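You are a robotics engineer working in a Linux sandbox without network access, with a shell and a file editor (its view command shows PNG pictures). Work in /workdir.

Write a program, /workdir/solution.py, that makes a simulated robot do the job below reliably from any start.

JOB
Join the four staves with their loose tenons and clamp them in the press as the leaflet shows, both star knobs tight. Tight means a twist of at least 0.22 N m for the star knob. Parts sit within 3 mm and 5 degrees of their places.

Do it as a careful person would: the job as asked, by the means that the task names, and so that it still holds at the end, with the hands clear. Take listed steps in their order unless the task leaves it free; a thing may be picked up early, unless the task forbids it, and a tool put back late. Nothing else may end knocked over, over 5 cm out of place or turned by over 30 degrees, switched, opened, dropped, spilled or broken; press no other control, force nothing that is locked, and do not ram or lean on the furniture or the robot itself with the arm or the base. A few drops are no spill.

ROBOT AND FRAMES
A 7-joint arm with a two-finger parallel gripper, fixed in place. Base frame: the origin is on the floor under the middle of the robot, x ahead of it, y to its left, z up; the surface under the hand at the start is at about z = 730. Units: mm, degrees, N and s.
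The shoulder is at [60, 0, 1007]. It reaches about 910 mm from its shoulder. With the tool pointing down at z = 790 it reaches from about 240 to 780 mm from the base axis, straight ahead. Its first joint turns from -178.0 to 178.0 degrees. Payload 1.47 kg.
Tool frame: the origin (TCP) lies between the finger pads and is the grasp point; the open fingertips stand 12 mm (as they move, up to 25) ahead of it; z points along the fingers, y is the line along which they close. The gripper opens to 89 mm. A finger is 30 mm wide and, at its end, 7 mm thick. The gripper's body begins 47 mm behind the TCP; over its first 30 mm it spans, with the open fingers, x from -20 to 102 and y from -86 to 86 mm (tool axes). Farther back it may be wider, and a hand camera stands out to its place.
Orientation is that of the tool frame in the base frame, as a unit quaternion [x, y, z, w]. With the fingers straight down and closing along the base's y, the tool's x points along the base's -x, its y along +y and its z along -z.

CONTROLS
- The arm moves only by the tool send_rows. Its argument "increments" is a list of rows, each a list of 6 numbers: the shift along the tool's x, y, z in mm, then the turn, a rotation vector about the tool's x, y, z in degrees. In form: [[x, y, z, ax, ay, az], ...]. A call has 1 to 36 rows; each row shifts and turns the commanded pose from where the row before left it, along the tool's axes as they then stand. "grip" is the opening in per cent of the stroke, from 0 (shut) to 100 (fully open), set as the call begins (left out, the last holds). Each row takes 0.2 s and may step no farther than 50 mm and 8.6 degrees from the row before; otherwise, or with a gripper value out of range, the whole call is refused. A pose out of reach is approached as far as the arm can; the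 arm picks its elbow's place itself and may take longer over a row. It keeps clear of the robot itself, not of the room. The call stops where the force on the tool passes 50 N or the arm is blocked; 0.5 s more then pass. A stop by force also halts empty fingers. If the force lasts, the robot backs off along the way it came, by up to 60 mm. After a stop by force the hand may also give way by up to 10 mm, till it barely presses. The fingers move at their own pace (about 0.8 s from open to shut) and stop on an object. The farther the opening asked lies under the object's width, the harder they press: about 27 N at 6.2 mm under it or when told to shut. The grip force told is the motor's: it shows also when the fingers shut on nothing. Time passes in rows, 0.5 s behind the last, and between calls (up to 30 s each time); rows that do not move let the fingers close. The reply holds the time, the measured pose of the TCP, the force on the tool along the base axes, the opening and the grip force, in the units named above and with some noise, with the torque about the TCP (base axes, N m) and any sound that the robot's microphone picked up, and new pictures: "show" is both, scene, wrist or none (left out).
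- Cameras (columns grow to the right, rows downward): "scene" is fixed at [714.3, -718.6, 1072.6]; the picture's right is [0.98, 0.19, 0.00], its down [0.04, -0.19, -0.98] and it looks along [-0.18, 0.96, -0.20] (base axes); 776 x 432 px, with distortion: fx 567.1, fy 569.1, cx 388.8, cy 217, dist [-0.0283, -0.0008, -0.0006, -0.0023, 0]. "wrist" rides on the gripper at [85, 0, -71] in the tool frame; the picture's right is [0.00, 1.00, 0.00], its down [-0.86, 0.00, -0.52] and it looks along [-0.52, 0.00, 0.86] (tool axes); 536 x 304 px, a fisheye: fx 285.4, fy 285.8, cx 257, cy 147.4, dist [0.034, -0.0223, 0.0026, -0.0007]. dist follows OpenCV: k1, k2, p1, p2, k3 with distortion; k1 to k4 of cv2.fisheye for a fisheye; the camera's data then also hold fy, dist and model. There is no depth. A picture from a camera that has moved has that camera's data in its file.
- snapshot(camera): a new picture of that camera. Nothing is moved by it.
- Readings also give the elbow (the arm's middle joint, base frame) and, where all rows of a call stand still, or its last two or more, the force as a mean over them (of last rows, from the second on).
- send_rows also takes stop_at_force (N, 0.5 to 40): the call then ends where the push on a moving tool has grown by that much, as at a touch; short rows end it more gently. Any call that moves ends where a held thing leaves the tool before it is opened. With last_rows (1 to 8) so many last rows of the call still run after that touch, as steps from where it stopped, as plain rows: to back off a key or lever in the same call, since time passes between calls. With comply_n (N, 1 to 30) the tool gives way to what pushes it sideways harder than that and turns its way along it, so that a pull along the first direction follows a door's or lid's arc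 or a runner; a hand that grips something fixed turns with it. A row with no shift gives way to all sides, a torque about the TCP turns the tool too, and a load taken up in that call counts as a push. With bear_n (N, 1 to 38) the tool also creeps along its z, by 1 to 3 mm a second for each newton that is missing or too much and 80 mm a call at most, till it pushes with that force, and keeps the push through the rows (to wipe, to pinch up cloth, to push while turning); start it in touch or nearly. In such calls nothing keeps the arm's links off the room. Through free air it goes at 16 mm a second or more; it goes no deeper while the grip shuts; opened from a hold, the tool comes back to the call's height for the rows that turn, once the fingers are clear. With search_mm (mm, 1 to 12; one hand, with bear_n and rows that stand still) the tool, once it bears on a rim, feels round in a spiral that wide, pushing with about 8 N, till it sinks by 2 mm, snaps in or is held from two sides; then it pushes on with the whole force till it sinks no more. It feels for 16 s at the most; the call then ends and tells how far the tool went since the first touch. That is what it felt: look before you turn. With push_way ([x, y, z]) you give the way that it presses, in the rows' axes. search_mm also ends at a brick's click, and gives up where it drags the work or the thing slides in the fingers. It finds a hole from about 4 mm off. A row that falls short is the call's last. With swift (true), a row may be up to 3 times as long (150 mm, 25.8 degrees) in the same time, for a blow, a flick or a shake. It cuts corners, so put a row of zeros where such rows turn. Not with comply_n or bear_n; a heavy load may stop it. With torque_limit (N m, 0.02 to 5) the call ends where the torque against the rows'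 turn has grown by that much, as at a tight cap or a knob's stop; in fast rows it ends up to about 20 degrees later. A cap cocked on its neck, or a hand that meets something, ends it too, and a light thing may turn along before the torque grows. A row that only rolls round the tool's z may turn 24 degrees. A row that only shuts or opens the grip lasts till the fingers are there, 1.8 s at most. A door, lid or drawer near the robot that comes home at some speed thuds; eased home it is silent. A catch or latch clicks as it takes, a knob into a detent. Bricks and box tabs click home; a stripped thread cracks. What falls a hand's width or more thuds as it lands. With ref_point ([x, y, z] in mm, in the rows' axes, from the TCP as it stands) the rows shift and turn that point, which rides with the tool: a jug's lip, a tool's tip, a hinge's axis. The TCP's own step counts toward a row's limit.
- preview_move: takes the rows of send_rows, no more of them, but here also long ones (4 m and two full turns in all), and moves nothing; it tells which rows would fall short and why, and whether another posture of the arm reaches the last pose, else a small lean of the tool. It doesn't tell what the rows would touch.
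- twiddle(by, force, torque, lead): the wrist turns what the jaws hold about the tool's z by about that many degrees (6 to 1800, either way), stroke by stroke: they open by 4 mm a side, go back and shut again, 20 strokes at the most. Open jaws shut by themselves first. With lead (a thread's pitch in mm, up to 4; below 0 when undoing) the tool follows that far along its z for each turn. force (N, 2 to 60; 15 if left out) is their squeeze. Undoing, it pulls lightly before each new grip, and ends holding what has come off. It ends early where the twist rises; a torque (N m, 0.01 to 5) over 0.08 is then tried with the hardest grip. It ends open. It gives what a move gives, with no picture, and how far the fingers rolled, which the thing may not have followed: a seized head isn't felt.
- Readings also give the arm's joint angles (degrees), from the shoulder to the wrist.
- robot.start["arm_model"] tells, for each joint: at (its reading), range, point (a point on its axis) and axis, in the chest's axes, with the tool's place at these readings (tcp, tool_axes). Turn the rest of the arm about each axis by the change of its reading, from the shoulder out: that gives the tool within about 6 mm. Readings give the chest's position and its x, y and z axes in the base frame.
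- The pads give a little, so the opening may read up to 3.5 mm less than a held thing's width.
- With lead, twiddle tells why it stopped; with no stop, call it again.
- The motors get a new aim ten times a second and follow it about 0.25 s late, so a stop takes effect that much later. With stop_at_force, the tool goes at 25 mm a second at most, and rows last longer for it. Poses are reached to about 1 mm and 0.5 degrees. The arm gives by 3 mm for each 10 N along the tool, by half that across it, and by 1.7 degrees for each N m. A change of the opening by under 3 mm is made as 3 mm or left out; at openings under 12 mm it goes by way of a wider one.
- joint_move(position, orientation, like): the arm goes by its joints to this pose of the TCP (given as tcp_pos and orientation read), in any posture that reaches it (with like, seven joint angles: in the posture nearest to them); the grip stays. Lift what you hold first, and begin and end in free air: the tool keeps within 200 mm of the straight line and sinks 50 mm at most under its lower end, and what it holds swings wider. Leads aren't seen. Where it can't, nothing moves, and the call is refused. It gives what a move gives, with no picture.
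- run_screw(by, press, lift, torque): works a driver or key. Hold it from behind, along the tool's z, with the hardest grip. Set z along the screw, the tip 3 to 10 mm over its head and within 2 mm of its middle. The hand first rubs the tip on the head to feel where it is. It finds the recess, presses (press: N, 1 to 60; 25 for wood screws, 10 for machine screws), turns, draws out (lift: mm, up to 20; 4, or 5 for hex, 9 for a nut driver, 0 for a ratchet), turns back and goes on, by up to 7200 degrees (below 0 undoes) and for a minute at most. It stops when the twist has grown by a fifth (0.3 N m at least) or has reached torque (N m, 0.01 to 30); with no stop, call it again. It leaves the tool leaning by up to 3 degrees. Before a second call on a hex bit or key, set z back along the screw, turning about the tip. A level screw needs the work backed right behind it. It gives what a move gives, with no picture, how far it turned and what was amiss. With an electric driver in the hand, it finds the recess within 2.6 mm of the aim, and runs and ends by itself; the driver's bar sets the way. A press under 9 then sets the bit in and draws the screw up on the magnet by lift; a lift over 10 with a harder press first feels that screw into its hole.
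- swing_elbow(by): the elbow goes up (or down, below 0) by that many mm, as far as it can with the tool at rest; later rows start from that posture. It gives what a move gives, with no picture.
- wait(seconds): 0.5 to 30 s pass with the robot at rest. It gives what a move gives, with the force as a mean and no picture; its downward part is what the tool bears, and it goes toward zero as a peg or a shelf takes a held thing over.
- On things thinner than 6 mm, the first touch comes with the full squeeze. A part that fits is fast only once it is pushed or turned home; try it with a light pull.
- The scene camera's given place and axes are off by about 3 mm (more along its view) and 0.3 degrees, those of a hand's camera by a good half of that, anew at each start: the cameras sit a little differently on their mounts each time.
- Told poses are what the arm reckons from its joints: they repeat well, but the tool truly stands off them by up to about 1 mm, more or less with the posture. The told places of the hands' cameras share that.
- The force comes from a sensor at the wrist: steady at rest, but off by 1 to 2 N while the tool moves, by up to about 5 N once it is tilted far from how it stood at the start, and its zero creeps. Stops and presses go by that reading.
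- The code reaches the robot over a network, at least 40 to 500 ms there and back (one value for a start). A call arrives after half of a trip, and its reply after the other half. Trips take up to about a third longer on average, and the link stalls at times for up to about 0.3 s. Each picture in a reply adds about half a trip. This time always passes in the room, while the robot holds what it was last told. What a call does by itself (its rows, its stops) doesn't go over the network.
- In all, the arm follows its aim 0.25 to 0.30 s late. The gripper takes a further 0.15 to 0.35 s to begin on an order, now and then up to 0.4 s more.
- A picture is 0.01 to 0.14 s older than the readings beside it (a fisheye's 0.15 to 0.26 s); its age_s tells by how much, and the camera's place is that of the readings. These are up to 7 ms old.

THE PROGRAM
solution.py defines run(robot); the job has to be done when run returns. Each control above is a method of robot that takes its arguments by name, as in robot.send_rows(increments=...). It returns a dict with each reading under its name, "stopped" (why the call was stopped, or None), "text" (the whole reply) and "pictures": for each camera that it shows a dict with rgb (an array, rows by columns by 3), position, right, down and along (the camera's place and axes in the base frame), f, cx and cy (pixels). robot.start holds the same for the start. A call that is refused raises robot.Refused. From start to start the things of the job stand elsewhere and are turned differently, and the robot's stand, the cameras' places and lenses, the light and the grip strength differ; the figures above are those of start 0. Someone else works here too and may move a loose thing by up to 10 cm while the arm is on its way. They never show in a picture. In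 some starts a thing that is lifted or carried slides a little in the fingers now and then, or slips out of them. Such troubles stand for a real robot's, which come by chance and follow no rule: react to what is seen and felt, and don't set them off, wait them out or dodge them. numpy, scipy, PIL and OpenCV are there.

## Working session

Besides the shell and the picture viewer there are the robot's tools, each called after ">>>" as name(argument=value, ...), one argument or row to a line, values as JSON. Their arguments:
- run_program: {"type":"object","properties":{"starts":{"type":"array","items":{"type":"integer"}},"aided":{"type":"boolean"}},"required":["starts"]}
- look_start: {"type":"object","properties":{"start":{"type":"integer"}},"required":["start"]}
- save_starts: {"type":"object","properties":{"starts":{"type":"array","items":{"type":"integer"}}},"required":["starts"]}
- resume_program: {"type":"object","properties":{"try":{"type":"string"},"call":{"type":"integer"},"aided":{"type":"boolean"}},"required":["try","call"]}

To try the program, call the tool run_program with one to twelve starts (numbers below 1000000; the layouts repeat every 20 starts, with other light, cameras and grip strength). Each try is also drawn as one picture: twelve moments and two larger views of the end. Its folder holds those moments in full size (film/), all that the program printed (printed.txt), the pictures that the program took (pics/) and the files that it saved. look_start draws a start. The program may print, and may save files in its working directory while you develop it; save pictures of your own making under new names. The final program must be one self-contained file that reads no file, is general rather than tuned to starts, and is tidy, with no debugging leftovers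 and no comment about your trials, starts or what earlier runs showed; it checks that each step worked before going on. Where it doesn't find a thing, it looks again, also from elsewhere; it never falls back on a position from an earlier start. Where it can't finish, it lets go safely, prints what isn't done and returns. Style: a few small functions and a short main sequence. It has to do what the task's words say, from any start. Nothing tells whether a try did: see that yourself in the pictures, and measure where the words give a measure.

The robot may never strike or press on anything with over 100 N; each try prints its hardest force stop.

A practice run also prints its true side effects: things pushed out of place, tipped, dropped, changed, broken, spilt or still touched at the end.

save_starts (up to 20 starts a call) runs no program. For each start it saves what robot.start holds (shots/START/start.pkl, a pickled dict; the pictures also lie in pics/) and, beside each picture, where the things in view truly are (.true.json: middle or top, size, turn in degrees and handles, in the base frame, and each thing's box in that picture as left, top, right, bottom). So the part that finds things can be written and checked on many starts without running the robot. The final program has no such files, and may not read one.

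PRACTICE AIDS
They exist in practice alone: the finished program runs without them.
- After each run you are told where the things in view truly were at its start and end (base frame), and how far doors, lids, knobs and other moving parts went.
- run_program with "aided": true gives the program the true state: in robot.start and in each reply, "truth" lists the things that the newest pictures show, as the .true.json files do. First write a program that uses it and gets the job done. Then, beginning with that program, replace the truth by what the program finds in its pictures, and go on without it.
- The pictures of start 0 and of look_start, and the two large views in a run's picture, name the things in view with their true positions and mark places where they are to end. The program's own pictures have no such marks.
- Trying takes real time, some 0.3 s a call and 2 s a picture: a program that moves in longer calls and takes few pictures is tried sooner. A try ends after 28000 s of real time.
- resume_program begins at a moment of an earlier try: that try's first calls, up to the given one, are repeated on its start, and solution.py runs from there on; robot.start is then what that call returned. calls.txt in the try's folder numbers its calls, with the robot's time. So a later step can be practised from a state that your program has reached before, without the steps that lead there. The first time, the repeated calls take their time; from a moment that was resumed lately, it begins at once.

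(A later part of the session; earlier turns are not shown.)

```bash
cd /workdir; ls; wc -l src/*; ls runs | tail -20
```

```text
pics
runs
shots
solution.py
src
start0
tmp
   93 src/a_geometry.py
  143 src/b_parts.py
   94 src/c_vision.py
  271 src/d_find.py
  134 src/e_arm.py
  172 src/f_plan.py
  180 src/g_look.py
  415 src/h_work.py
 1502 total
035_start516
035_start517
035_start518
035_start519
036_start509
037_start509
038_start520
038_start521
038_start522
038_start523
038_start524
038_start525
038_start526
038_start527
038_start528
038_start529
038_start530
038_start531
039_start527
040_start527
```

```bash
cd /workdir; ls runs/040_start527; cat runs/040_start527/printed.txt | tail -80; grep -n -i "stop" runs/040_start527/calls.txt | tail -30
```

```text
calls.txt
film
film.png
log.txt
pics
printed.txt
s0020.pkl
s0023.pkl
s0027.pkl
s0035.pkl
s0039.pkl
s0048.pkl
s0052.pkl
s0055.pkl
s0059.pkl
s0067.pkl
s0077.pkl
s0080.pkl
s0083.pkl
s0086.pkl
s0089.pkl
s0092.pkl
s0095.pkl
s0098.pkl
s0101.pkl
s0104.pkl
s0107.pkl
s0110.pkl
s0113.pkl
s0116.pkl
s0119.pkl
s0122.pkl
s0125.pkl
s0128.pkl
s0131.pkl
s0134.pkl
s0137.pkl
s0140.pkl
s0143.pkl
s0146.pkl
s0149.pkl
s0152.pkl
s0155.pkl
s0158.pkl
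s0161.pkl
s0164.pkl
s0167.pkl
s0170.pkl
s0173.pkl
s0176.pkl
s0179.pkl
s0182.pkl
s0185.pkl
s0188.pkl
s0191.pkl
s0194.pkl
s0197.pkl
s0200.pkl
s0203.pkl
s0206.pkl
s0209.pkl
s0212.pkl
s0215.pkl
s0218.pkl
s0221.pkl
s0224.pkl
s0227.pkl
s0230.pkl
s0233.pkl
s0236.pkl
s0239.pkl
s0242.pkl
s0245.pkl
s0248.pkl
s0251.pkl
s0254.pkl
s0257.pkl
s0260.pkl
s0263.pkl
s0266.pkl
s0269.pkl
s0272.pkl
s0275.pkl
s0278.pkl
s0281.pkl
s0284.pkl
s0287.pkl
s0290.pkl
s0293.pkl
s0296.pkl
s0299.pkl
s0302.pkl
s0305.pkl
s0308.pkl
s0311.pkl
s0314.pkl
s0317.pkl
s0320.pkl
s0323.pkl
s0326.pkl
s0329.pkl
s0332.pkl
s0335.pkl
s0338.pkl
s0341.pkl
s0344.pkl
s0347.pkl
s0350.pkl
s0353.pkl
s0356.pkl
s0359.pkl
s0362.pkl
s0365.pkl
s0368.pkl
s0371.pkl
s0374.pkl
s0377.pkl
s0380.pkl
s0383.pkl
s0386.pkl
s0389.pkl
s0392.pkl
s0395.pkl
s0398.pkl
s0401.pkl
s0404.pkl
s0407.pkl
s0410.pkl
s0413.pkl
s0416.pkl
s0419.pkl
s0422.pkl
s0425.pkl
s0428.pkl
s0431.pkl
s0434.pkl
s0437.pkl
s0440.pkl
s0443.pkl
s0446.pkl
s0449.pkl
s0452.pkl
s0455.pkl
s0458.pkl
s0461.pkl
s0464.pkl
s0467.pkl
s0470.pkl
s0473.pkl
s0476.pkl
s0479.pkl
s0482.pkl
s0485.pkl
s0488.pkl
s0491.pkl
s0494.pkl
s0497.pkl
s0500.pkl
s0503.pkl
s0506.pkl
s0509.pkl
s0512.pkl
s0515.pkl
s0518.pkl
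s0521.pkl
s0524.pkl
s0527.pkl
s0530.pkl
s0533.pkl
s0536.pkl
s0539.pkl
s0542.pkl
s0545.pkl
s0548.pkl
s0551.pkl
s0554.pkl
s0557.pkl
s0560.pkl
s0563.pkl
s0566.pkl
s0569.pkl
s0572.pkl
s0575.pkl
s0578.pkl
s0581.pkl
s0584.pkl
s0587.pkl
s0590.pkl
s0593.pkl
s0596.pkl
s0599.pkl
s0602.pkl
s0605.pkl
s0608.pkl
s0611.pkl
s0614.pkl
s0617.pkl
s0620.pkl
s0623.pkl
s0626.pkl
s0629.pkl
s0632.pkl
s0635.pkl
s0638.pkl
s0641.pkl
s0644.pkl
s0647.pkl
s0650.pkl
s0653.pkl
s0656.pkl
s0659.pkl
s0662.pkl
s0665.pkl
s0668.pkl
s0671.pkl
s0674.pkl
s0677.pkl
s0680.pkl
s0683.pkl
s0686.pkl
s0689.pkl
s0692.pkl
s0695.pkl
s0698.pkl
s0701.pkl
s0704.pkl
s0707.pkl
s0710.pkl
s0713.pkl
s0716.pkl
s0719.pkl
s0730.pkl
s0733.pkl
s0736.pkl
s0739.pkl
s0742.pkl
s0745.pkl
s0748.pkl
s0751.pkl
s0754.pkl
s0757.pkl
s0760.pkl
s0763.pkl
s0766.pkl
s0769.pkl
s0772.pkl
s0775.pkl
s0778.pkl
s0781.pkl
s0784.pkl
s0787.pkl
s0790.pkl
s0793.pkl
s0796.pkl
s0799.pkl
s0802.pkl
s0805.pkl
s0808.pkl
s0811.pkl
s0814.pkl
s0817.pkl
s0820.pkl
s0823.pkl
s0826.pkl
s0832.pkl
s0848.pkl
s0851.pkl
s0854.pkl
s0857.pkl
s0860.pkl
s0863.pkl
s0866.pkl
s0869.pkl
s0872.pkl
s0875.pkl
s0878.pkl
s0881.pkl
s0884.pkl
s0887.pkl
s0890.pkl
s0893.pkl
s0896.pkl
s0899.pkl
s0902.pkl
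s0905.pkl
s0908.pkl
s0911.pkl
s0914.pkl
s0917.pkl
s0920.pkl
s0923.pkl
s0926.pkl
s0929.pkl
s0932.pkl
s0935.pkl
s0938.pkl
s0941.pkl
s0944.pkl
s0948.pkl
s0964.pkl
s0967.pkl
s0970.pkl
s0973.pkl
s0976.pkl
s0979.pkl
s0982.pkl
s0985.pkl
s0988.pkl
s0991.pkl
s0994.pkl
s0997.pkl
s1000.pkl
s1003.pkl
s1006.pkl
s1009.pkl
s1012.pkl
s1015.pkl
s1018.pkl
s1021.pkl
s1024.pkl
s1027.pkl
s1030.pkl
s1033.pkl
s1036.pkl
s1039.pkl
s1042.pkl
s1045.pkl
s1048.pkl
s1051.pkl
s1054.pkl
s1057.pkl
s1060.pkl
s1064.pkl
s1072.pkl
s1076.pkl
s1097.pkl
s1101.pkl
s1104.pkl
s1107.pkl
s1110.pkl
s1114.pkl
s1131.pkl
s1134.pkl
s1137.pkl
s1140.pkl
s1144.pkl
s1152.pkl
s1156.pkl
s1179.pkl
solution.py
start.pkl
state0017.pkl
state0049.pkl
done True
```

```bash
cd /workdir; cat src/h_work.py
```

```text
# ---------------------------------------------------------------- handling the parts

SHORT = 1.5  # how far the hand may stop above a goal


def descend(arm, tool, **options):
    """Come down from the travelling height to hover over a pose of the tool."""
    way, hover = way_up(arm, tool, arm.load()), drawn_in(arm, raised(tool, HOVER if arm.part else LOOKOUT))
    if arm.part and arm.part.shape.long and arm.pose[:3, 2] @ tool[:3, 2] < 0.8:
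        arm.go(drawn_in(arm, raised(arm.pose, HOVER)))
    travel(arm, way[-1])
    arm.go(*(pose for pose in way[-2::-1] if pose[2, 3] > hover[2, 3]), hover, **options)


def ascend(arm):
    if apply(arm.pose, np.r_[hand_points(0), arm.load()])[:, 2].min() < TRAVEL_HEIGHT - 20:
        arm.go(*way_up(arm, arm.pose, arm.load()))


def lower(arm, tool):
    """Come down until the fingers or their load touch, which they should with the tool at about this pose."""
    arm.glide(raised(tool, 6), step=max(4, apart(arm.aim, tool) / 30), stop_at_force=5)
    if not arm.stopped:
        arm.glide(raised(tool, -6), step=1.5, stop_at_force=2.5)


def close_on(arm, things, part, grasp):
    """Check the part's place from close by, and shut the fingers on it. Returns the tool's pose in its frame."""
    descend(arm, part.pose @ grasp.face @ grasp.hold, grip=100 * grasp.opening / STROKE)
    landmark = part.base if part.name == "tenon" and part.base else part
    views = [arm.look()]
    there = correct(views, things, landmark)
    expect(tenon_shows(views, things, part) if grasp.thin else there, f"the {landmark.name} is not where it was seen")
    tool = part.pose @ grasp.face @ grasp.hold
    arm.go(*way_up(arm, tool, arm.load())[2::-1])
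    if grasp.thin:
        lower(arm, tool)
        part.pose = raised(part.pose, (arm.pose - tool)[2, 3] + 1)
    else:
        arm.glide(tool, step=5, stop_at_force=8)
        expect(apart(arm.pose, tool) < 3, f"the fingers were held up over the {part.name}")
    arm.grip(0)
    part.missed = not 0.8 * grasp.width - 1 < arm.opening < grasp.width + 3
    expect(not part.missed, f"the fingers did not close on the {part.name} properly")
    return settled(grasp.face, inv(part.pose @ grasp.face) @ arm.pose)


def take(arm, things, part, grasp):
    arm.hold, arm.part = close_on(arm, things, part, grasp), part
    arm.glide(raised(arm.pose, 20), step=7)
    ascend(arm)
    part.base = None


def carry(arm, things, goals):
    """Bring the held part over the handiest of some goals. Returns whether the hand fits at any.

    The part is never held quite as planned, so the hand may stop a little short of the goal.
    """
    part, goals = arm.part, [raised(goal, SHORT) for goal in goals]
    goal = easiest_goal(arm, part, arm.hold, round(arm.opening), goals, besides(things, part))[1]
    if goal is not None:
        part.pose = raised(goal, -SHORT)
        descend(arm, part.pose @ arm.hold)
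    return goal is not None


def let_go(arm):
    """Open the fingers, draw them back and rise until the part shows below them."""
    arm.part = None
    arm.grip(arm.opening + RELEASE)
    back = arm.pose @ frame(z=-25)
    arm.go(back, *way_up(arm, back, arm.load())[:3])


def set_aside(arm, things):
    """Put the held part down on the mat, in the handiest posture that the hold allows."""
    part = arm.part
    expect(any(carry(arm, things, goals) for goals in resting_poses(part, besides(things, part))),
           f"there is no place to put the {part.name} down")
    lower(arm, part.pose @ arm.hold)
    let_go(arm)
    ascend(arm)


# ---------------------------------------------------------------- fitting the parts

# The offsets (x, y, yaw) at which a part that does not sink is tried, the smallest first.
NUDGES = np.array(sorted(product(range(-2, 3), range(-2, 3), (0, 1, -1)), key=norm)[:31]) * [1.2, 0.9, 0.4]


def touch(arm, tool, start, end, force):
    """Lower the held part gently, between two heights of the tool over a pose. Returns the height at which it rests."""
    above = raised(tool, start)
    arm.glide(raised(arm.pose, max(0, (above - arm.pose)[2, 3])), above, step=2.5)
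    arm.glide(raised(tool, end), step=1.5, stop_at_force=force)
    return (arm.pose - tool)[2, 3]


def feel_round(arm):
    """Bear down on the held part and move it round until it sinks."""
    arm.send([STILL] * 3, bear_n=10, search_mm=4, push_way=(-arm.pose[2, :3]).tolist())
    arm.aim = arm.pose


def find_way_in(arm, goal, rim):
    """Try at and around a goal until the held part sinks past the rim. Returns whether it did.

    The bar is touched more lightly than it takes to tip it in the fingers: tipped, it would lock on a rod.
    """
    tips = arm.part.name == "bar"
    for count, (x, y, yaw) in enumerate(NUDGES):
        height = touch(arm, goal @ frame(x, y, yaw=yaw) @ arm.hold, rim + 5, rim - 7, 1.5 if tips else 2.5)
        if height < rim - 5.5 and not (tips and arm.stopped):
            return True
        if count % 7 == 6 and len(arm.part.shape.holes_below) < 2:
            feel_round(arm)
            if (arm.pose - goal @ arm.hold)[2, 3] < rim - 5:
                return True
    return False


def push_home(arm, level):
    """Push the held part on until the tool is down to a level, or no farther, if the part has slid in the fingers.

    Where it sticks it is worked loose, except in a tenon joint: that would twist the stack or tip the tenon.
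    """
    tenon, on_tenons = arm.part.name == "tenon", arm.part.name in STAVES and arm.part.shape.holes_below
    for attempt in range(2 if tenon or on_tenons else 7):
        gap = arm.pose[2, 3] - level
        if gap > 2 and attempt in (2, 4, 5):
            feel_round(arm)
        elif gap > 1.5:
            arm.glide(raised(arm.pose, -gap - 1), step=2, stop_at_force=5)
    expect(not tenon or arm.pose[2, 3] - level < 5, "the tenon sticks in its mortise")


def seat(arm, goal, depth):
    """Feel how high the rim of the held part's place is, find the way in and push the part home."""
    tool = goal @ arm.hold
    rim = touch(arm, tool @ frame(y=6), depth + 12, depth - 10, 2.5)
    if abs(rim - depth) > 2.5:
        rim = touch(arm, tool @ frame(y=6), rim + 5, depth - 10, 7)
    expect(rim > depth - 9 and find_way_in(arm, goal, rim), f"the {arm.part.name} found no way in")
    push_home(arm, tool[2, 3] + rim - depth)


def goal_of(things, step):
    return named(things, step.landmark).pose @ frame(step.x, 0, step.z)


def tenon_steps(step):
    """The steps that set the tenons onto which a step's stave goes."""
    return BOARD[:BOARD.index(step)][-2:] if step.part in STAVES else []


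def fitted(things, step):
    """The part that sits in a step's place; None if there is none."""
    inside = (thing for thing in things if thing.name == step.part and thing.base is named(things, "press"))
    return next((part for part in inside if apart(part.pose, goal_of(things, step)) < 20), None)


def check_tenons(views, things, step):
    """See that the tenons for a stave still stand; a try that failed may have pulled or knocked one out."""
    for tenon in [fitted(things, below) for below in tenon_steps(step)]:
        if not fills_hole(views, tenon.pose, unseen=0):
            tenon.base, tenon.missed = None, True
            raise Trouble("a tenon has left its mortise")


def confirm(views, things, part, step):
    """Whether a part is seen in its place in the press; if so, it belongs to the press from now on."""
    press, goal = named(things, "press"), goal_of(things, step)
    if part.name == "knob":
        goal = frame(*goal[:3, 3], heading(part.pose[:, 0]))
    met, pose = recognise(views, part.shape, goal)
    tipped_met, tipped, _ = fit(views, part.shape, goal, [4, 4, 4, 0.01, 4, 4], (10, 8, 6, 4, 3, 2, 2))
    if part.shape.long and tipped_met > met + 0.05 and not lies_flat(tipped):
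        part.pose = tipped
    elif fills_hole(views, goal) if part.name == "tenon" else met > SEEN and apart(pose, goal) < 3.5:
        part.pose, part.base = goal, press
    return part.base is press


def install(arm, things, part, step):
    """Fit the held part, let go of it and see that it sits in its place."""
    views = watch_press(arm, things)
    if part.tries > 1:
        check_tenons(views, things, step)
    expect(carry(arm, things, alike(part, goal_of(things, step))), f"the {part.name} cannot be brought to its place")
    turn = inv(goal_of(things, step)) @ part.pose
    correct(views + [arm.look()], things, named(things, step.landmark))
    seat(arm, goal_of(things, step) @ turn, step.depth)
    let_go(arm)
    views = [arm.look()]
    ascend(arm)
    expect(confirm(views, things, part, step), f"the {part.name} does not sit in its place")


# ---------------------------------------------------------------- fetching the parts, however they lie

DRAG = 25  # how far a hemmed-in part is drawn
NEAR = 45  # a part this close to its place may already sit in it
FAR_OUT = 770  # beyond this radius, the clamped press would be in the arm's way


def fingers_on(arm, part, others):
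    """(cost, pose) for the ways in which the tool can set its shut fingertips on top of a part."""
    points, stances = apply(part.pose, part.shape.points()), [(0, 0), (10, 0), (-10, 0), (17, 0), (0, 30), (0, -30)]
    for (shift, roll), yaw in product(stances, range(0, 360, 15)):
        tips = frame(*points.mean(0)[:2], points[:, 2].max(), yaw, 180, roll)
        tool = tips @ frame(shift, -7 * np.sign(roll), -fingertip(0))
        cost = awkwardness(arm, raised(tool, 10), 0, part, inv(part.pose) @ tool, others) + abs(shift) + abs(roll)
        if cost < np.inf:
            yield cost + min(crowding(arm, tool, hand_points(0), others), 40), tool


def relief(part, way, others):
    """How much room and reach a part gains by a shift. Chance has a say, so that a second try differs."""
    points = apply(part.pose, part.shape.points())
    swept = np.linspace(points, apply(way, points), 4)[1:].reshape(-1, 3)
    too_far = max(0, radius_of(way @ part.pose) - FAR_OUT + 2 * DRAG)
    return room(swept, others[1:], 1).min() - too_far / 5 + np.random.uniform(0, 2)


def drag_clear(arm, things, part):
    """Draw a part away from what hems it in, under the tips of the shut fingers."""
    others, ways = besides(things, part), [frame(*shift) for shift in circle(2 * DRAG, 24)]
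    ways.sort(key=lambda way: -relief(part, way, others))
    stances = sorted(fingers_on(arm, part, others), key=score_of)[:20]
    moves = ((way, tool) for way in ways[:8] for _, tool in stances
             if crowding(arm, way @ raised(tool, 10), hand_points(0), others) < np.inf)
    way, tool = next(moves, (None, None))
    expect(way is not None, f"the hand cannot get at the {part.name}")
    descend(arm, tool, grip=0)
    lower(arm, tool)
    arm.glide(way @ arm.pose, step=2, bear_n=4, push_way=(-arm.pose[2, :3]).tolist())
    arm.aim, part.pose = arm.pose, way @ part.pose
    ascend(arm)
    arm.grip(RELEASE)


def rearrange(arm, things, part):
    """Move a part that lies awkwardly, so that it lies handier. If it is hemmed in, move a neighbour or drag it."""
    points = apply(part.pose, part.shape.points())
    gaps = [(room(points, [thing], 1).min(), thing) for thing in things if thing.loose and thing is not part]
    for thing in [part] + [thing for gap, thing in sorted(gaps, key=score_of) if gap < 70]:
        if thing is not part:
            locate(arm, things, thing)
        others = besides(things, thing)
        for goals in resting_poses(thing, others):
            if grasp := easiest_grasp(arm, thing, goals, others):
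                take(arm, things, thing, grasp)
                return set_aside(arm, things)
    drag_clear(arm, things, part)


def draw_near(arm, things):
    """Fetch the parts that lie far out, while the arm still gets past the press to them."""
    for part in things:
        if part.loose and radius_of(part.pose) > FAR_OUT:
            locate(arm, things, part)
            rearrange(arm, things, part)


def choose(things, step):
    """The part for a step: one about in its place, else a lost one, else the nearest; a stubborn one has to wait."""
    press, goal = named(things, "press"), goal_of(things, step)

    def rank(part):
        return apart(part.pose, goal) > NEAR, part.tries // 3, not part.missed, apart(part.pose, goal)

    return min((thing for thing in things if thing.name == step.part and thing.base is not press), key=rank)


def assemble(arm, things, step):
    """Fetch the part of a step and fit it; a tenon that has come out goes back in first."""
    for below in tenon_steps(step):
        if not fitted(things, below):
            assemble(arm, things, below)
    part = choose(things, step)
    part.tries += 1
    if apart(part.pose, goal_of(things, step)) < NEAR:
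        locate_press(arm, things)
        if confirm(look_at(arm, part.pose), things, part, step):
            return
    for _ in range(5):
        if part.base and (part.missed or not fills_hole(locate(arm, things, part.base), part.pose)):
            part.base, part.missed = None, True
        if not part.base:
            locate(arm, things, part)
        goals = alike(part, goal_of(things, step)) if abs(part.pose[2, 2]) > 0.96 or not part.shape.round else []
        if grasp := easiest_grasp(arm, part, goals, besides(things, part), 40):
            take(arm, things, part, grasp)
            return install(arm, things, part, step)
        rearrange(arm, things, part)
    raise Trouble(f"the {part.name} does not come to lie handily")


# ---------------------------------------------------------------- the knobs

THREAD_PITCH, THREAD_TRAVEL = 1.25, 7.5
SEATING_TWIST, TIGHT_TWIST = 0.35, 0.45  # N m


def stroke(arm, depth, idle):
    """Turn the gripped knob as far as the wrist goes, or down by so much. Returns whether it came tight.

    A stop springs back enough to ease the knob again, so the last degrees go in steps, with the twist read at rest.
    """
    count = 6 * min(int((150 - arm.angles[6]) / 60), 1 + int(6 * depth / THREAD_PITCH))
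    rows = [[0, 0, 1, 0, 0, 0]] + [[0, 0, THREAD_PITCH / 36, 0, 0, 10]] * count + [[0, 0, -1, 0, 0, 0], STILL]
    arm.send(rows, torque_limit=SEATING_TWIST)
    for _ in range(12 if "torque" in arm.stopped else 0):
        arm.send([[0, 0, 0, 0, 0, 2], STILL])
        if arm.twist - idle > TIGHT_TWIST:
            return True
    return False


def regrip(arm, knob, hold):
    """Open the fingers, wind the wrist back by whole lobes of the star and shut them on its flats again."""
    lobes = int((arm.angles[6] + 168) / 60)
    arm.grip(knob.shape.length + RELEASE)
    arm.send([[0, 0, 0, 0, 0, -20]] * 3 * lobes + [STILL])
    arm.aim = arm.pose
    arm.go(knob.pose @ hold @ frame(yaw=-60 * lobes))
    arm.grip(0)


def screw_down(arm, things, step, depth):
    """Turn a knob until it is so far down its rod, or tight. Returns whether it is tight, and how far down it is."""
    watch_press(arm, things)
    goal, idle = goal_of(things, step), arm.twist
    knob = min((thing for thing in things if thing.name == "knob"), key=lambda thing: apart(thing.pose, goal))
    plain = [(arm.solve(knob.pose @ grasp.face @ grasp.hold), grasp) for grasp in grasps(knob.shape) if grasp.cost == 0]
    hold = close_on(arm, things, knob, min(plain, key=lambda pair: np.inf if pair[0] is None else pair[0][6])[1])
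    while True:
        wrist = arm.angles[6]
        tight = stroke(arm, depth - (goal - knob.pose)[2, 3], idle)
        arm.aim, sunk = arm.pose, THREAD_PITCH * (arm.angles[6] - wrist) / 360
        knob.pose = frame(*knob.pose[:3, 3] - [0, 0, sunk], heading((arm.pose @ inv(hold))[:, 0]))
        if tight or (goal - knob.pose)[2, 3] > depth:
            break
        regrip(arm, knob, hold)
    if not tight:
        arm.glide(raised(arm.pose, 4), step=1, stop_at_force=3)
    on_thread, down = tight or arm.stopped, (goal - knob.pose)[2, 3]
    arm.grip(knob.shape.length + RELEASE)
    ascend(arm)
    if not on_thread:
        knob.pose = raised(knob.pose, down)
        raise Trouble("a knob has not taken its thread")
    return tight, down


def run_down(arm, things, step):
    """Bring a knob nearly onto its spacer, so that tightening the other one cannot lever the bar up."""
    screw_down(arm, things, step, THREAD_TRAVEL - 1)


def tighten(arm, things, step):
    tight, down = screw_down(arm, things, step, THREAD_TRAVEL + 3)
    expect(tight and down > THREAD_TRAVEL - 3, "a knob is not down and tight")


# ---------------------------------------------------------------- the whole job

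def free_hand(arm, things):
    """Bring the hand up, empty; a part that it holds is put down on the mat."""
    if arm.squeezing and not arm.part:
        arm.grip(arm.opening + RELEASE)
    ascend(arm)
    if arm.part:
        set_aside(arm, things)


def persevere(arm, things, task, *details):
    """Carry out a task, taking it up again after trouble. Returns whether it is done."""
    for _ in range(8):
        try:
            free_hand(arm, things)
            task(arm, things, *details)
            return True
        except Exception as trouble:
            print("setback:", trouble)
            arm.aim = arm.pose
    return False


def give_up(arm, things, tasks):
    """Leave the hand empty, if need be by setting its load down where it is, and tell what is left undone."""
    with suppress(Exception):
        free_hand(arm, things)
    with suppress(Exception):
        if arm.part:
            lower(arm, raised(arm.pose, TABLE_HEIGHT - apply(arm.pose, arm.load())[:, 2].min()))
            let_go(arm)
    for task, *steps in tasks:
        print("not done:", task.__name__, *(step.part for step in steps))


def run(robot):
    arm, things = Arm(robot), []
    left, right = CLAMP[-2:]
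    tasks = [(survey,)]
    tasks += [(assemble, step) for step in BOARD] + [(draw_near,)]
    tasks += [(assemble, step) for step in CLAMP] + [(run_down, right)]
    tasks += [(tighten, knob) for knob in (left, right, left, right)]
    while tasks and persevere(arm, things, *tasks[0]):
        tasks.pop(0)
    if tasks:
        give_up(arm, things, tasks)
```

```bash
cd /workdir; cat src/g_look.py; cat tmp/x7.py; cat tmp/f.sh
```

```text
# ---------------------------------------------------------------- looking around

LOOSE = ["block", "walnut", "maple", "cherry", "bar", "beech", "spacer", "spacer", "knob", "knob"]
LIFTS = (0, 22, 44)  # how far above the mat a stray part may lie


def named(things, name):
    return next(thing for thing in things if thing.name == name)


def besides(things, thing):
    return [other for other in things if other is not thing and other.base is not thing]


def place_at(things, thing, pose):
    """Note where a thing is now; what sits in or on it has gone along."""
    riders = [rider for rider in things if rider.base is thing]
    if riders and pose[:3, 0] @ thing.pose[:3, 0] < 0:
        pose = pose @ frame(yaw=180)
    for rider in riders:
        rider.pose = pose @ inv(thing.pose) @ rider.pose
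    thing.pose = pose


def with_riders(things, thing):
    """A thing's shape, partly hidden by whatever sits in or on it."""
    riders = [(rider.shape, inv(thing.pose) @ rider.pose) for rider in things if rider.base is thing]
    shape = thing.shape.joined(*riders)
    shape.edges = thing.shape.edges
    return shape


def recognise(views, shape, pose):
    """(share of edges met, pose) of a thing that should be at a pose. A knob may have turned."""
    yaws = (0, 20, -20) if shape.lobed else (0,)
    return max((refit(views, shape, pose @ frame(yaw=yaw)) for yaw in yaws), key=score_of)


def correct(views, things, thing):
    """Take a thing's exact pose from a close look. Returns whether it was seen where expected."""
    met, pose = recognise(views, with_riders(things, thing), thing.pose)
    if there := met > SEEN and apart(pose, thing.pose) < 8:
        place_at(things, thing, pose)
    return there


def tenon_shows(views, things, tenon):
    """Whether a tenon clearly lies flat at its pose, by its edges or by its colour."""
    score, pose = find(views, "tenon", besides(things, tenon), tenon.pose)
    near = min(apart(pose, same) for same in alike(tenon, tenon.pose)) < 10
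    return max(score * near, score_of(refit(views, tenon.shape, tenon.pose))) > SURE


def look_down(arm, azimuth, radius):
    low = frame(*SHOULDER[:2], 900, azimuth) @ frame(np.clip(radius, 330, 610), yaw=-90, pitch=210)
    travel(arm, way_up(arm, low, arm.load())[-1])
    return arm.look()


def sweep(arm, radius):
    """Views along an arc over the table, to both sides as far as the mat and the arm go."""
    views, start = [], heading(arm.pose[:3, 3] - SHOULDER)
    step = -20 if start > 0 else 20
    for azimuths in (np.arange(start, 6 * step, step), np.arange(start - step, -6 * step, -step)):
        with suppress(Trouble):
            for azimuth in azimuths:
                views.append(look_down(arm, azimuth, radius))
                if not views[-1].shows_mat and any(view.shows_mat for view in views):
                    break
    return views


def look_at(arm, pose, sides=(40, -100)):
    """Views of a place from above, taken so far to its sides."""
    offset = pose[:2, 3] - SHOULDER[:2]
    return [look_down(arm, heading(offset) + np.degrees(side / max(330, norm(offset))), norm(offset)) for side in sides]


def seek(arm, name, others, views, met, pose):
    """The pose of a thing, given the best match so far. While in doubt, look closer, then over the whole table."""
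    for radius in (560, 400, None):
        if met < SURE and pose is not None:
            views += look_at(arm, pose)
            met, pose = find(views[-2:], name, others, pose, LIFTS)
        if met < SURE and radius:
            views += sweep(arm, radius)
            met, pose = find(views, name, others, None, LIFTS)
    expect(met > SEEN, f"the {name} is nowhere to be seen")
    return pose


def locate(arm, things, thing):
    """Look at a thing where it was, and for it if it has gone. Of a stave, also see which way up it is."""
    elsewhere = frame(*np.random.uniform(-45, 45, 2) * (thing.tries > 2))
    others, shape, views = besides(things, thing), thing.shape, look_at(arm, elsewhere @ thing.pose)
    match = (0, None) if shape.round or thing.missed else refit(views, with_riders(things, thing), thing.pose)
    thing.missed = False
    if SEEN < score_of(match) < SURE and thing.name in STAVES:
        match = max(match, refit(views, shape, match[1] @ shape.face(2)), key=score_of)
    if score_of(match) < SURE:
        match = max(match, find(views, thing.name, others, thing.pose), key=score_of)
    pose = seek(arm, thing.name, others, views, *match)
    if thing.name in STAVES:
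        if abs(pose[2, 2]) < 0.5:
            views += [view for side in (170, -170) for view in look_at(arm, pose @ frame(z=side), (-30,))]
        if darkness_of_holes(views, shape, pose @ shape.face(2)) > darkness_of_holes(views, shape, pose) + 0.05:
            pose = pose @ shape.face(2)
    place_at(things, thing, pose)
    return views


def calibrate(arm, press):
    """Find how the camera sits on its mount from views of the press from both ends, far and near."""
    views, spread = [], [5, 5, 2, 0.01, 0.01, 2, 3, 3, 3, 0.3, 0.3, 0.3]

    def adjust():
        met, pose, correction = fit(views, press.shape, press.pose, spread, (20, 16, 12, 8, 6, 4, 3, 2, 2, 2))
        expect(met > SURE, "the views of the press do not agree")
        return pose, correction

    for end in (press.pose, press.pose @ frame(yaw=180)):
        high, level = end @ frame(30, 0, 268, pitch=210), end @ frame(0, 0, 268, pitch=180)
        low = end @ frame(0, 0, 100, pitch=180)
        if arm.solve(low) is not None:
            for pose in (high, level):
                travel(arm, drawn_in(arm, pose))
                views.append(arm.look())
            adjust()
            arm.go(low)
            views.append(arm.look())
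            arm.go(drawn_in(arm, level))
    expect(views, "the press is out of reach")
    press.pose, correction = adjust()
    arm.mount = arm.mount @ correction
    return correction


def survey(arm, things):
    """Find everything on the table."""
    views = sweep(arm, 500)
    mat = find_mat(views)
    things[:], arm.walls = [mat, *find_leaflet(views, mat)], [Thing("sill", mat.pose @ SILL_FROM_MAT)]
    for name in ["press"] + LOOSE:
        things.append(Thing(name, seek(arm, name, things, views, *find(views, name, things))))
        if name == "press":
            correction = calibrate(arm, things[-1])
            for view in views:
                view.camera = view.camera @ correction
            mat.pose[2, 3] = things[-1].pose[2, 3] - things[-1].shape.height
            mat.pose = refit(views, mat.shape, mat.pose)[1]
    block = named(things, "block")
    things += [Thing("tenon", block.pose @ socket, block) for socket in SOCKETS]


def locate_press(arm, things):
    """Look for the press around where it was. Returns the views."""
    press = named(things, "press")
    views, shape = look_at(arm, press.pose, (130, -170)), with_riders(things, press)
    match = refit(views, shape, press.pose)
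    if score_of(match) < SURE:
        shifts = product(range(-100, 101, 25), range(-110, 111, 11), (-4, 4))
        guesses = (press.pose @ frame(x, y, yaw=yaw) for x, y, yaw in shifts)
        rough = best_of(fit(views, shape, guess, [15, 8, 0.1, 0.001, 0.001, 4], (12, 8, 5, 3)) for guess in guesses)
        match = refit(views, shape, rough)
    expect(score_of(match) > SEEN, "the press is nowhere to be seen")
    place_at(things, press, match[1])
    return views


def watch_press(arm, things):
    """See from beside the press, past whatever is in the hand, where exactly it stands. Returns the views."""
    press, poses = named(things, "press"), []
    for end in (press.pose, press.pose @ frame(yaw=180)):
        aside = -130 * np.sign(end[:2, 1] @ end[:2, 3])
        poses.append(way_up(arm, end @ frame(-70, aside, pitch=180), arm.load())[-1])
    travel(arm, min(poses, key=lambda pose: (arm.solve(pose) is None, -pose[:3, 0] @ arm.pose[:3, 0])))
    views = [arm.look()]
    return views if correct(views, things, press) else locate_press(arm, things)

_L=[('mat', [[0.0018, 1.0, -0.0, 405.04074], [-1.0, 0.0018, -0.0, 140.20406], [-0.0, 0.0, 1.0, 740.00813], [0.0, 0.0, 0.0, 1.0]], None), ('leaflet', [[-0.01037, 0.45601, -0.88991, 669.55889], [-0.99974, -0.02282, -4e-05, 409.08112], [-0.02032, 0.88968, 0.45613, 871.38676], [0.0, 0.0, 0.0, 1.0]], None), ('press', [[-0.00072, 1.0, -0.0, 455.22186], [-1.0, -0.00072, 1e-05, 140.64717], [1e-05, 0.0, 1.0, 782.02519], [0.0, 0.0, 0.0, 1.0]], None), ('block', [[-0.00014, 1.0, -0.0, 490.88245], [-1.0, -0.00014, -0.0, -154.76515], [-0.0, 0.0, 1.0, 757.01116], [0.0, 0.0, 0.0, 1.0]], None), ('walnut', [[0.02421, 0.99971, -0.0, 256.74192], [-0.99971, 0.02421, -0.0, 236.94561], [-0.0, 0.0, 1.0, 782.0006], [0.0, 0.0, 0.0, 1.0]], None),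 ('maple', [[0.12225, 0.9925, -0.0, 308.27267], [-0.9925, 0.12225, -0.0, 456.58986], [-0.0, 0.0, 1.0, 774.00421], [0.0, 0.0, 0.0, 1.0]], None), ('cherry', [[0.07923, -0.99686, -0.0, 533.68416], [0.99686, 0.07923, -0.0, 451.68038], [0.0, -0.0, 1.0, 776.00495], [0.0, 0.0, 0.0, 1.0]], None), ('bar', [[0.08594, 0.9963, -0.0, 316.19736], [-0.9963, 0.08594, -0.0, 86.94228], [-0.0, 0.0, 1.0, 762.00271], [0.0, 0.0, 0.0, 1.0]], None), ('beech', [[0.43352, 0.90115, -0.0, 400.82678], [-0.90115, 0.43352, -0.0, 520.55644], [-0.0, 0.0, 1.0, 778.00981], [0.0, 0.0, 0.0, 1.0]], None), ('spacer', [[0.93617, 0.35155, 0.0, 405.17007], [-0.35155, 0.93617, -0.0, -129.94598], [-0.0, 0.0, 1.0, 750.00675], [0.0, 0.0, 0.0, 1.0]], None), ('spacer', [[0.99911, -0.04226, -0.0, 687.70836], [0.04226, 0.99911, 0.0, 15.51307], [0.0, -0.0, 1.0, 740.00569], [0.0, 0.0, 0.0, 1.0]], None), ('knob', [[0.93461, 0.35568, -0.0, 333.88413], [-0.35568, 0.93461, 0.0, -217.45532], [0.0, -0.0, 1.0, 763.0022], [0.0, 0.0, 0.0, 1.0]], None), ('knob', [[-0.76974, -0.45631, -0.4464, 222.473], [0.12982, -0.79659, 0.59042, -78.10393], [-0.62501, 0.39652, 0.67241, 751.01059], [0.0, 0.0, 0.0, 1.0]], None), ('tenon', [[-0.00014, 1.0, -0.0, 466.88921], [-1.0, -0.00014, -0.0, -104.7619], [-0.0, 0.0, 1.0, 775.01117], [0.0, 0.0, 0.0, 1.0]], 3), ('tenon', [[-0.00014, 1.0, -0.0, 514.88921], [-1.0, -0.00014, -0.0, -104.7684], [-0.0, 0.0, 1.0, 775.01117], [0.0, 0.0, 0.0, 1.0]], 3), ('tenon', [[-0.00014, 1.0, -0.0, 466.88245], [-1.0, -0.00014, -0.0, -154.7619], [-0.0, 0.0, 1.0, 775.01116], [0.0, 0.0, 0.0, 1.0]], 3), ('tenon', [[-0.00014, 1.0, -0.0, 514.88245], [-1.0, -0.00014, -0.0, -154.7684], [-0.0, 0.0, 1.0, 775.01116], [0.0, 0.0, 0.0, 1.0]], 3), ('tenon', [[-0.00014, 1.0, -0.0, 466.87568], [-1.0, -0.00014, -0.0, -204.7619], [-0.0,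 0.0, 1.0, 775.01115], [0.0, 0.0, 0.0, 1.0]], 3), ('tenon', [[-0.00014, 1.0, -0.0, 514.87568], [-1.0, -0.00014, -0.0, -204.7684], [-0.0, 0.0, 1.0, 775.01115], [0.0, 0.0, 0.0, 1.0]], 3)]
_C=[[0.9999983101439875, 0.0002682197787177508, 0.0018187268403245084, -0.6826932230743736], [-0.00026793211669552604, 0.9999999515595623, -0.0001584085030550837, 0.5490112929228543], [-0.0018187692405182204, 0.00015792094003550712, 0.9999983335683247, 1.3599604439695352], [0.0, 0.0, 0.0, 1.0]]
def _go(robot):
    robot.start = {**robot._r.wait(seconds=0.5), **{'arm_model': {'at': [67.22, -39.51, -38.14, 126.6, -23.21, 86.58, -142.58], 'range': [[-175.0, 175.0], [-116.0, 118.0], [-175.0, 175.0], [-3.0, 181.0], [-175.0, 175.0], [-95.0, 178.0], [-175.0, 175.0]], 'point': [[60.0, 0.0, 0.0], [60.0, 0.0, 0.0], [-12.2, -171.9, 226.1], [30.1, -155.0, 252.3], [323.4, 31.1, 303.5], [323.4, 31.1, 303.5], [383.9, 77.4, 206.6]], 'axis': [[0.0, 0.0, 1.0], [-0.922, 0.3871, 0.0], [-0.2463, -0.5866, 0.7715], [-0.5407, 0.7438, 0.3929], [0.7926, 0.6069, -0.0584], [-0.608, 0.7939, -0.0006], [0.0014, 0.0003, -1.0]], 'slides': [False, False, False, False, False, False, False], 'tcp': [384.1, 77.4, 56.8], 'tool_axes': [[-1.0, -0.0004, -0.0014], [-0.0004, 1.0, 0.0003], [0.0014, 0.0003, -1.0]]}, 'chest axes': [[1.0, 0.0004, 0.0], [-0.0004, 1.0, 0.0], [0.0, 0.0, 1.0]], 'chest position': [0.1, 0.1, 1006.9]}, "pictures": robot._r.snapshot(camera="wrist")["pictures"]}
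    arm = Arm(robot); arm.mount = arm.mount @ np.array(_C)
    things = [Thing(n, np.array(p)) for n, p, b in _L]
    for t, (n, p, b) in zip(things, _L): t.base = things[b] if b is not None else None
    arm.walls = [Thing("sill", things[0].pose @ SILL_FROM_MAT)]
    press, T = things[2], things[-6:]; press.pose[:2, 3] = 454.6, 140.3
    for t, step in zip((things[4], T[0], T[1], things[5]), BOARD): t.pose, t.base = goal_of(things, step), press
    g = grasps(SHAPES["tenon"])[0]; hold = settled(g.face, g.hold); part = T[2]
    goal = min(alike(part, goal_of(things, BOARD[4]))[:2], key=lambda p: -(p @ hold)[:3, 0] @ arm.pose[:3, 0])
    goal[:2, 3] = arm.pose[:2, 3]; log("goal", _p(goal), _p(goal_of(things, BOARD[4])))
    part.pose, part.base, part.tries, arm.part, arm.hold = goal, None, 1, part, hold
    try: seat(arm, goal, 15); let_go(arm); arm.look()
    except Trouble as e: print(e); arm.aim = arm.pose
    free_hand(arm, things)
    real = part.pose
    part.pose, part.base = goal_of(things, BOARD[4]), press   # make believe
    things.append(Thing("spacer", real)); named(things, "cherry").tries = 1
    persevere(arm, things, assemble, BOARD[5]); things.pop()
    builtins.print("done", persevere(arm, things, assemble, BOARD[6]))
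_run0 = _go
#!/bin/bash
sed -n $2,$3p /workdir/runs/$1/log.txt | grep -v "wait\|snap$" | sed -e 's/ e\[[^]]*\]//' -e 's/ M\[[^]]*\]//' -e 's/mean force.*//' -e 's/np.float64//' -e 's/ J3 [-0-9.]*//' -e "s/{'grip': (*\([0-9]*\)[.0-9]*)*}/g\1/" -e "s/{'stop_at_force': \([0-9.]*\)}/f\1/" -e 's/stopped in row \([0-9]*\): the force on the tool changed.*/STOP\1/' -e 's/ t[0-9]* \[/ [/' -e 's/ ([0-9.]*s)//' -e 's/\.0\([], ]\)/\1/g' -e 's/, / /g' -e 's/  */ /g' -e 's/\[ /[/g' | cut -c1-${4:-140}
```

```bash
cd /workdir; grep -n "passed 50\|passes 50\|over 50\|backed off\|blocked" runs/040_start527/log.txt | cut -c1-300 | head; echo; grep -c "" runs/040_start527/log.txt; grep -n "stopped" runs/040_start527/log.txt | grep -v "changed" | cut -c1-260 | head
```

```text
1364
947:  836 send5  t1791 [219.3, -78.0, 769.6] e[ -1.9   0.6 -18.6] F[0.0, -0.6, -0.5] M[0.05, 0.02, -0.02] op41.5 J3 -15.8 J7 -162.4 stopped in row 1: the force on the tool passed its limit at 50 N (the readings are from after the stop); the commanded pose is n
1247:  1093 send3 {'bear_n': 10, 'search_mm': 4} t2254 [456.0, 184.5, 872.4] e[  2.8  -4.1 -15.5] F[-1.0, 1.7, -0.5] M[-0.18, -0.08, -0.02] op6.1 J3 6.4 J7 115.0 stopped in row 3: it sank and bears again, or is held from two sides; the commanded pose is now th
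```

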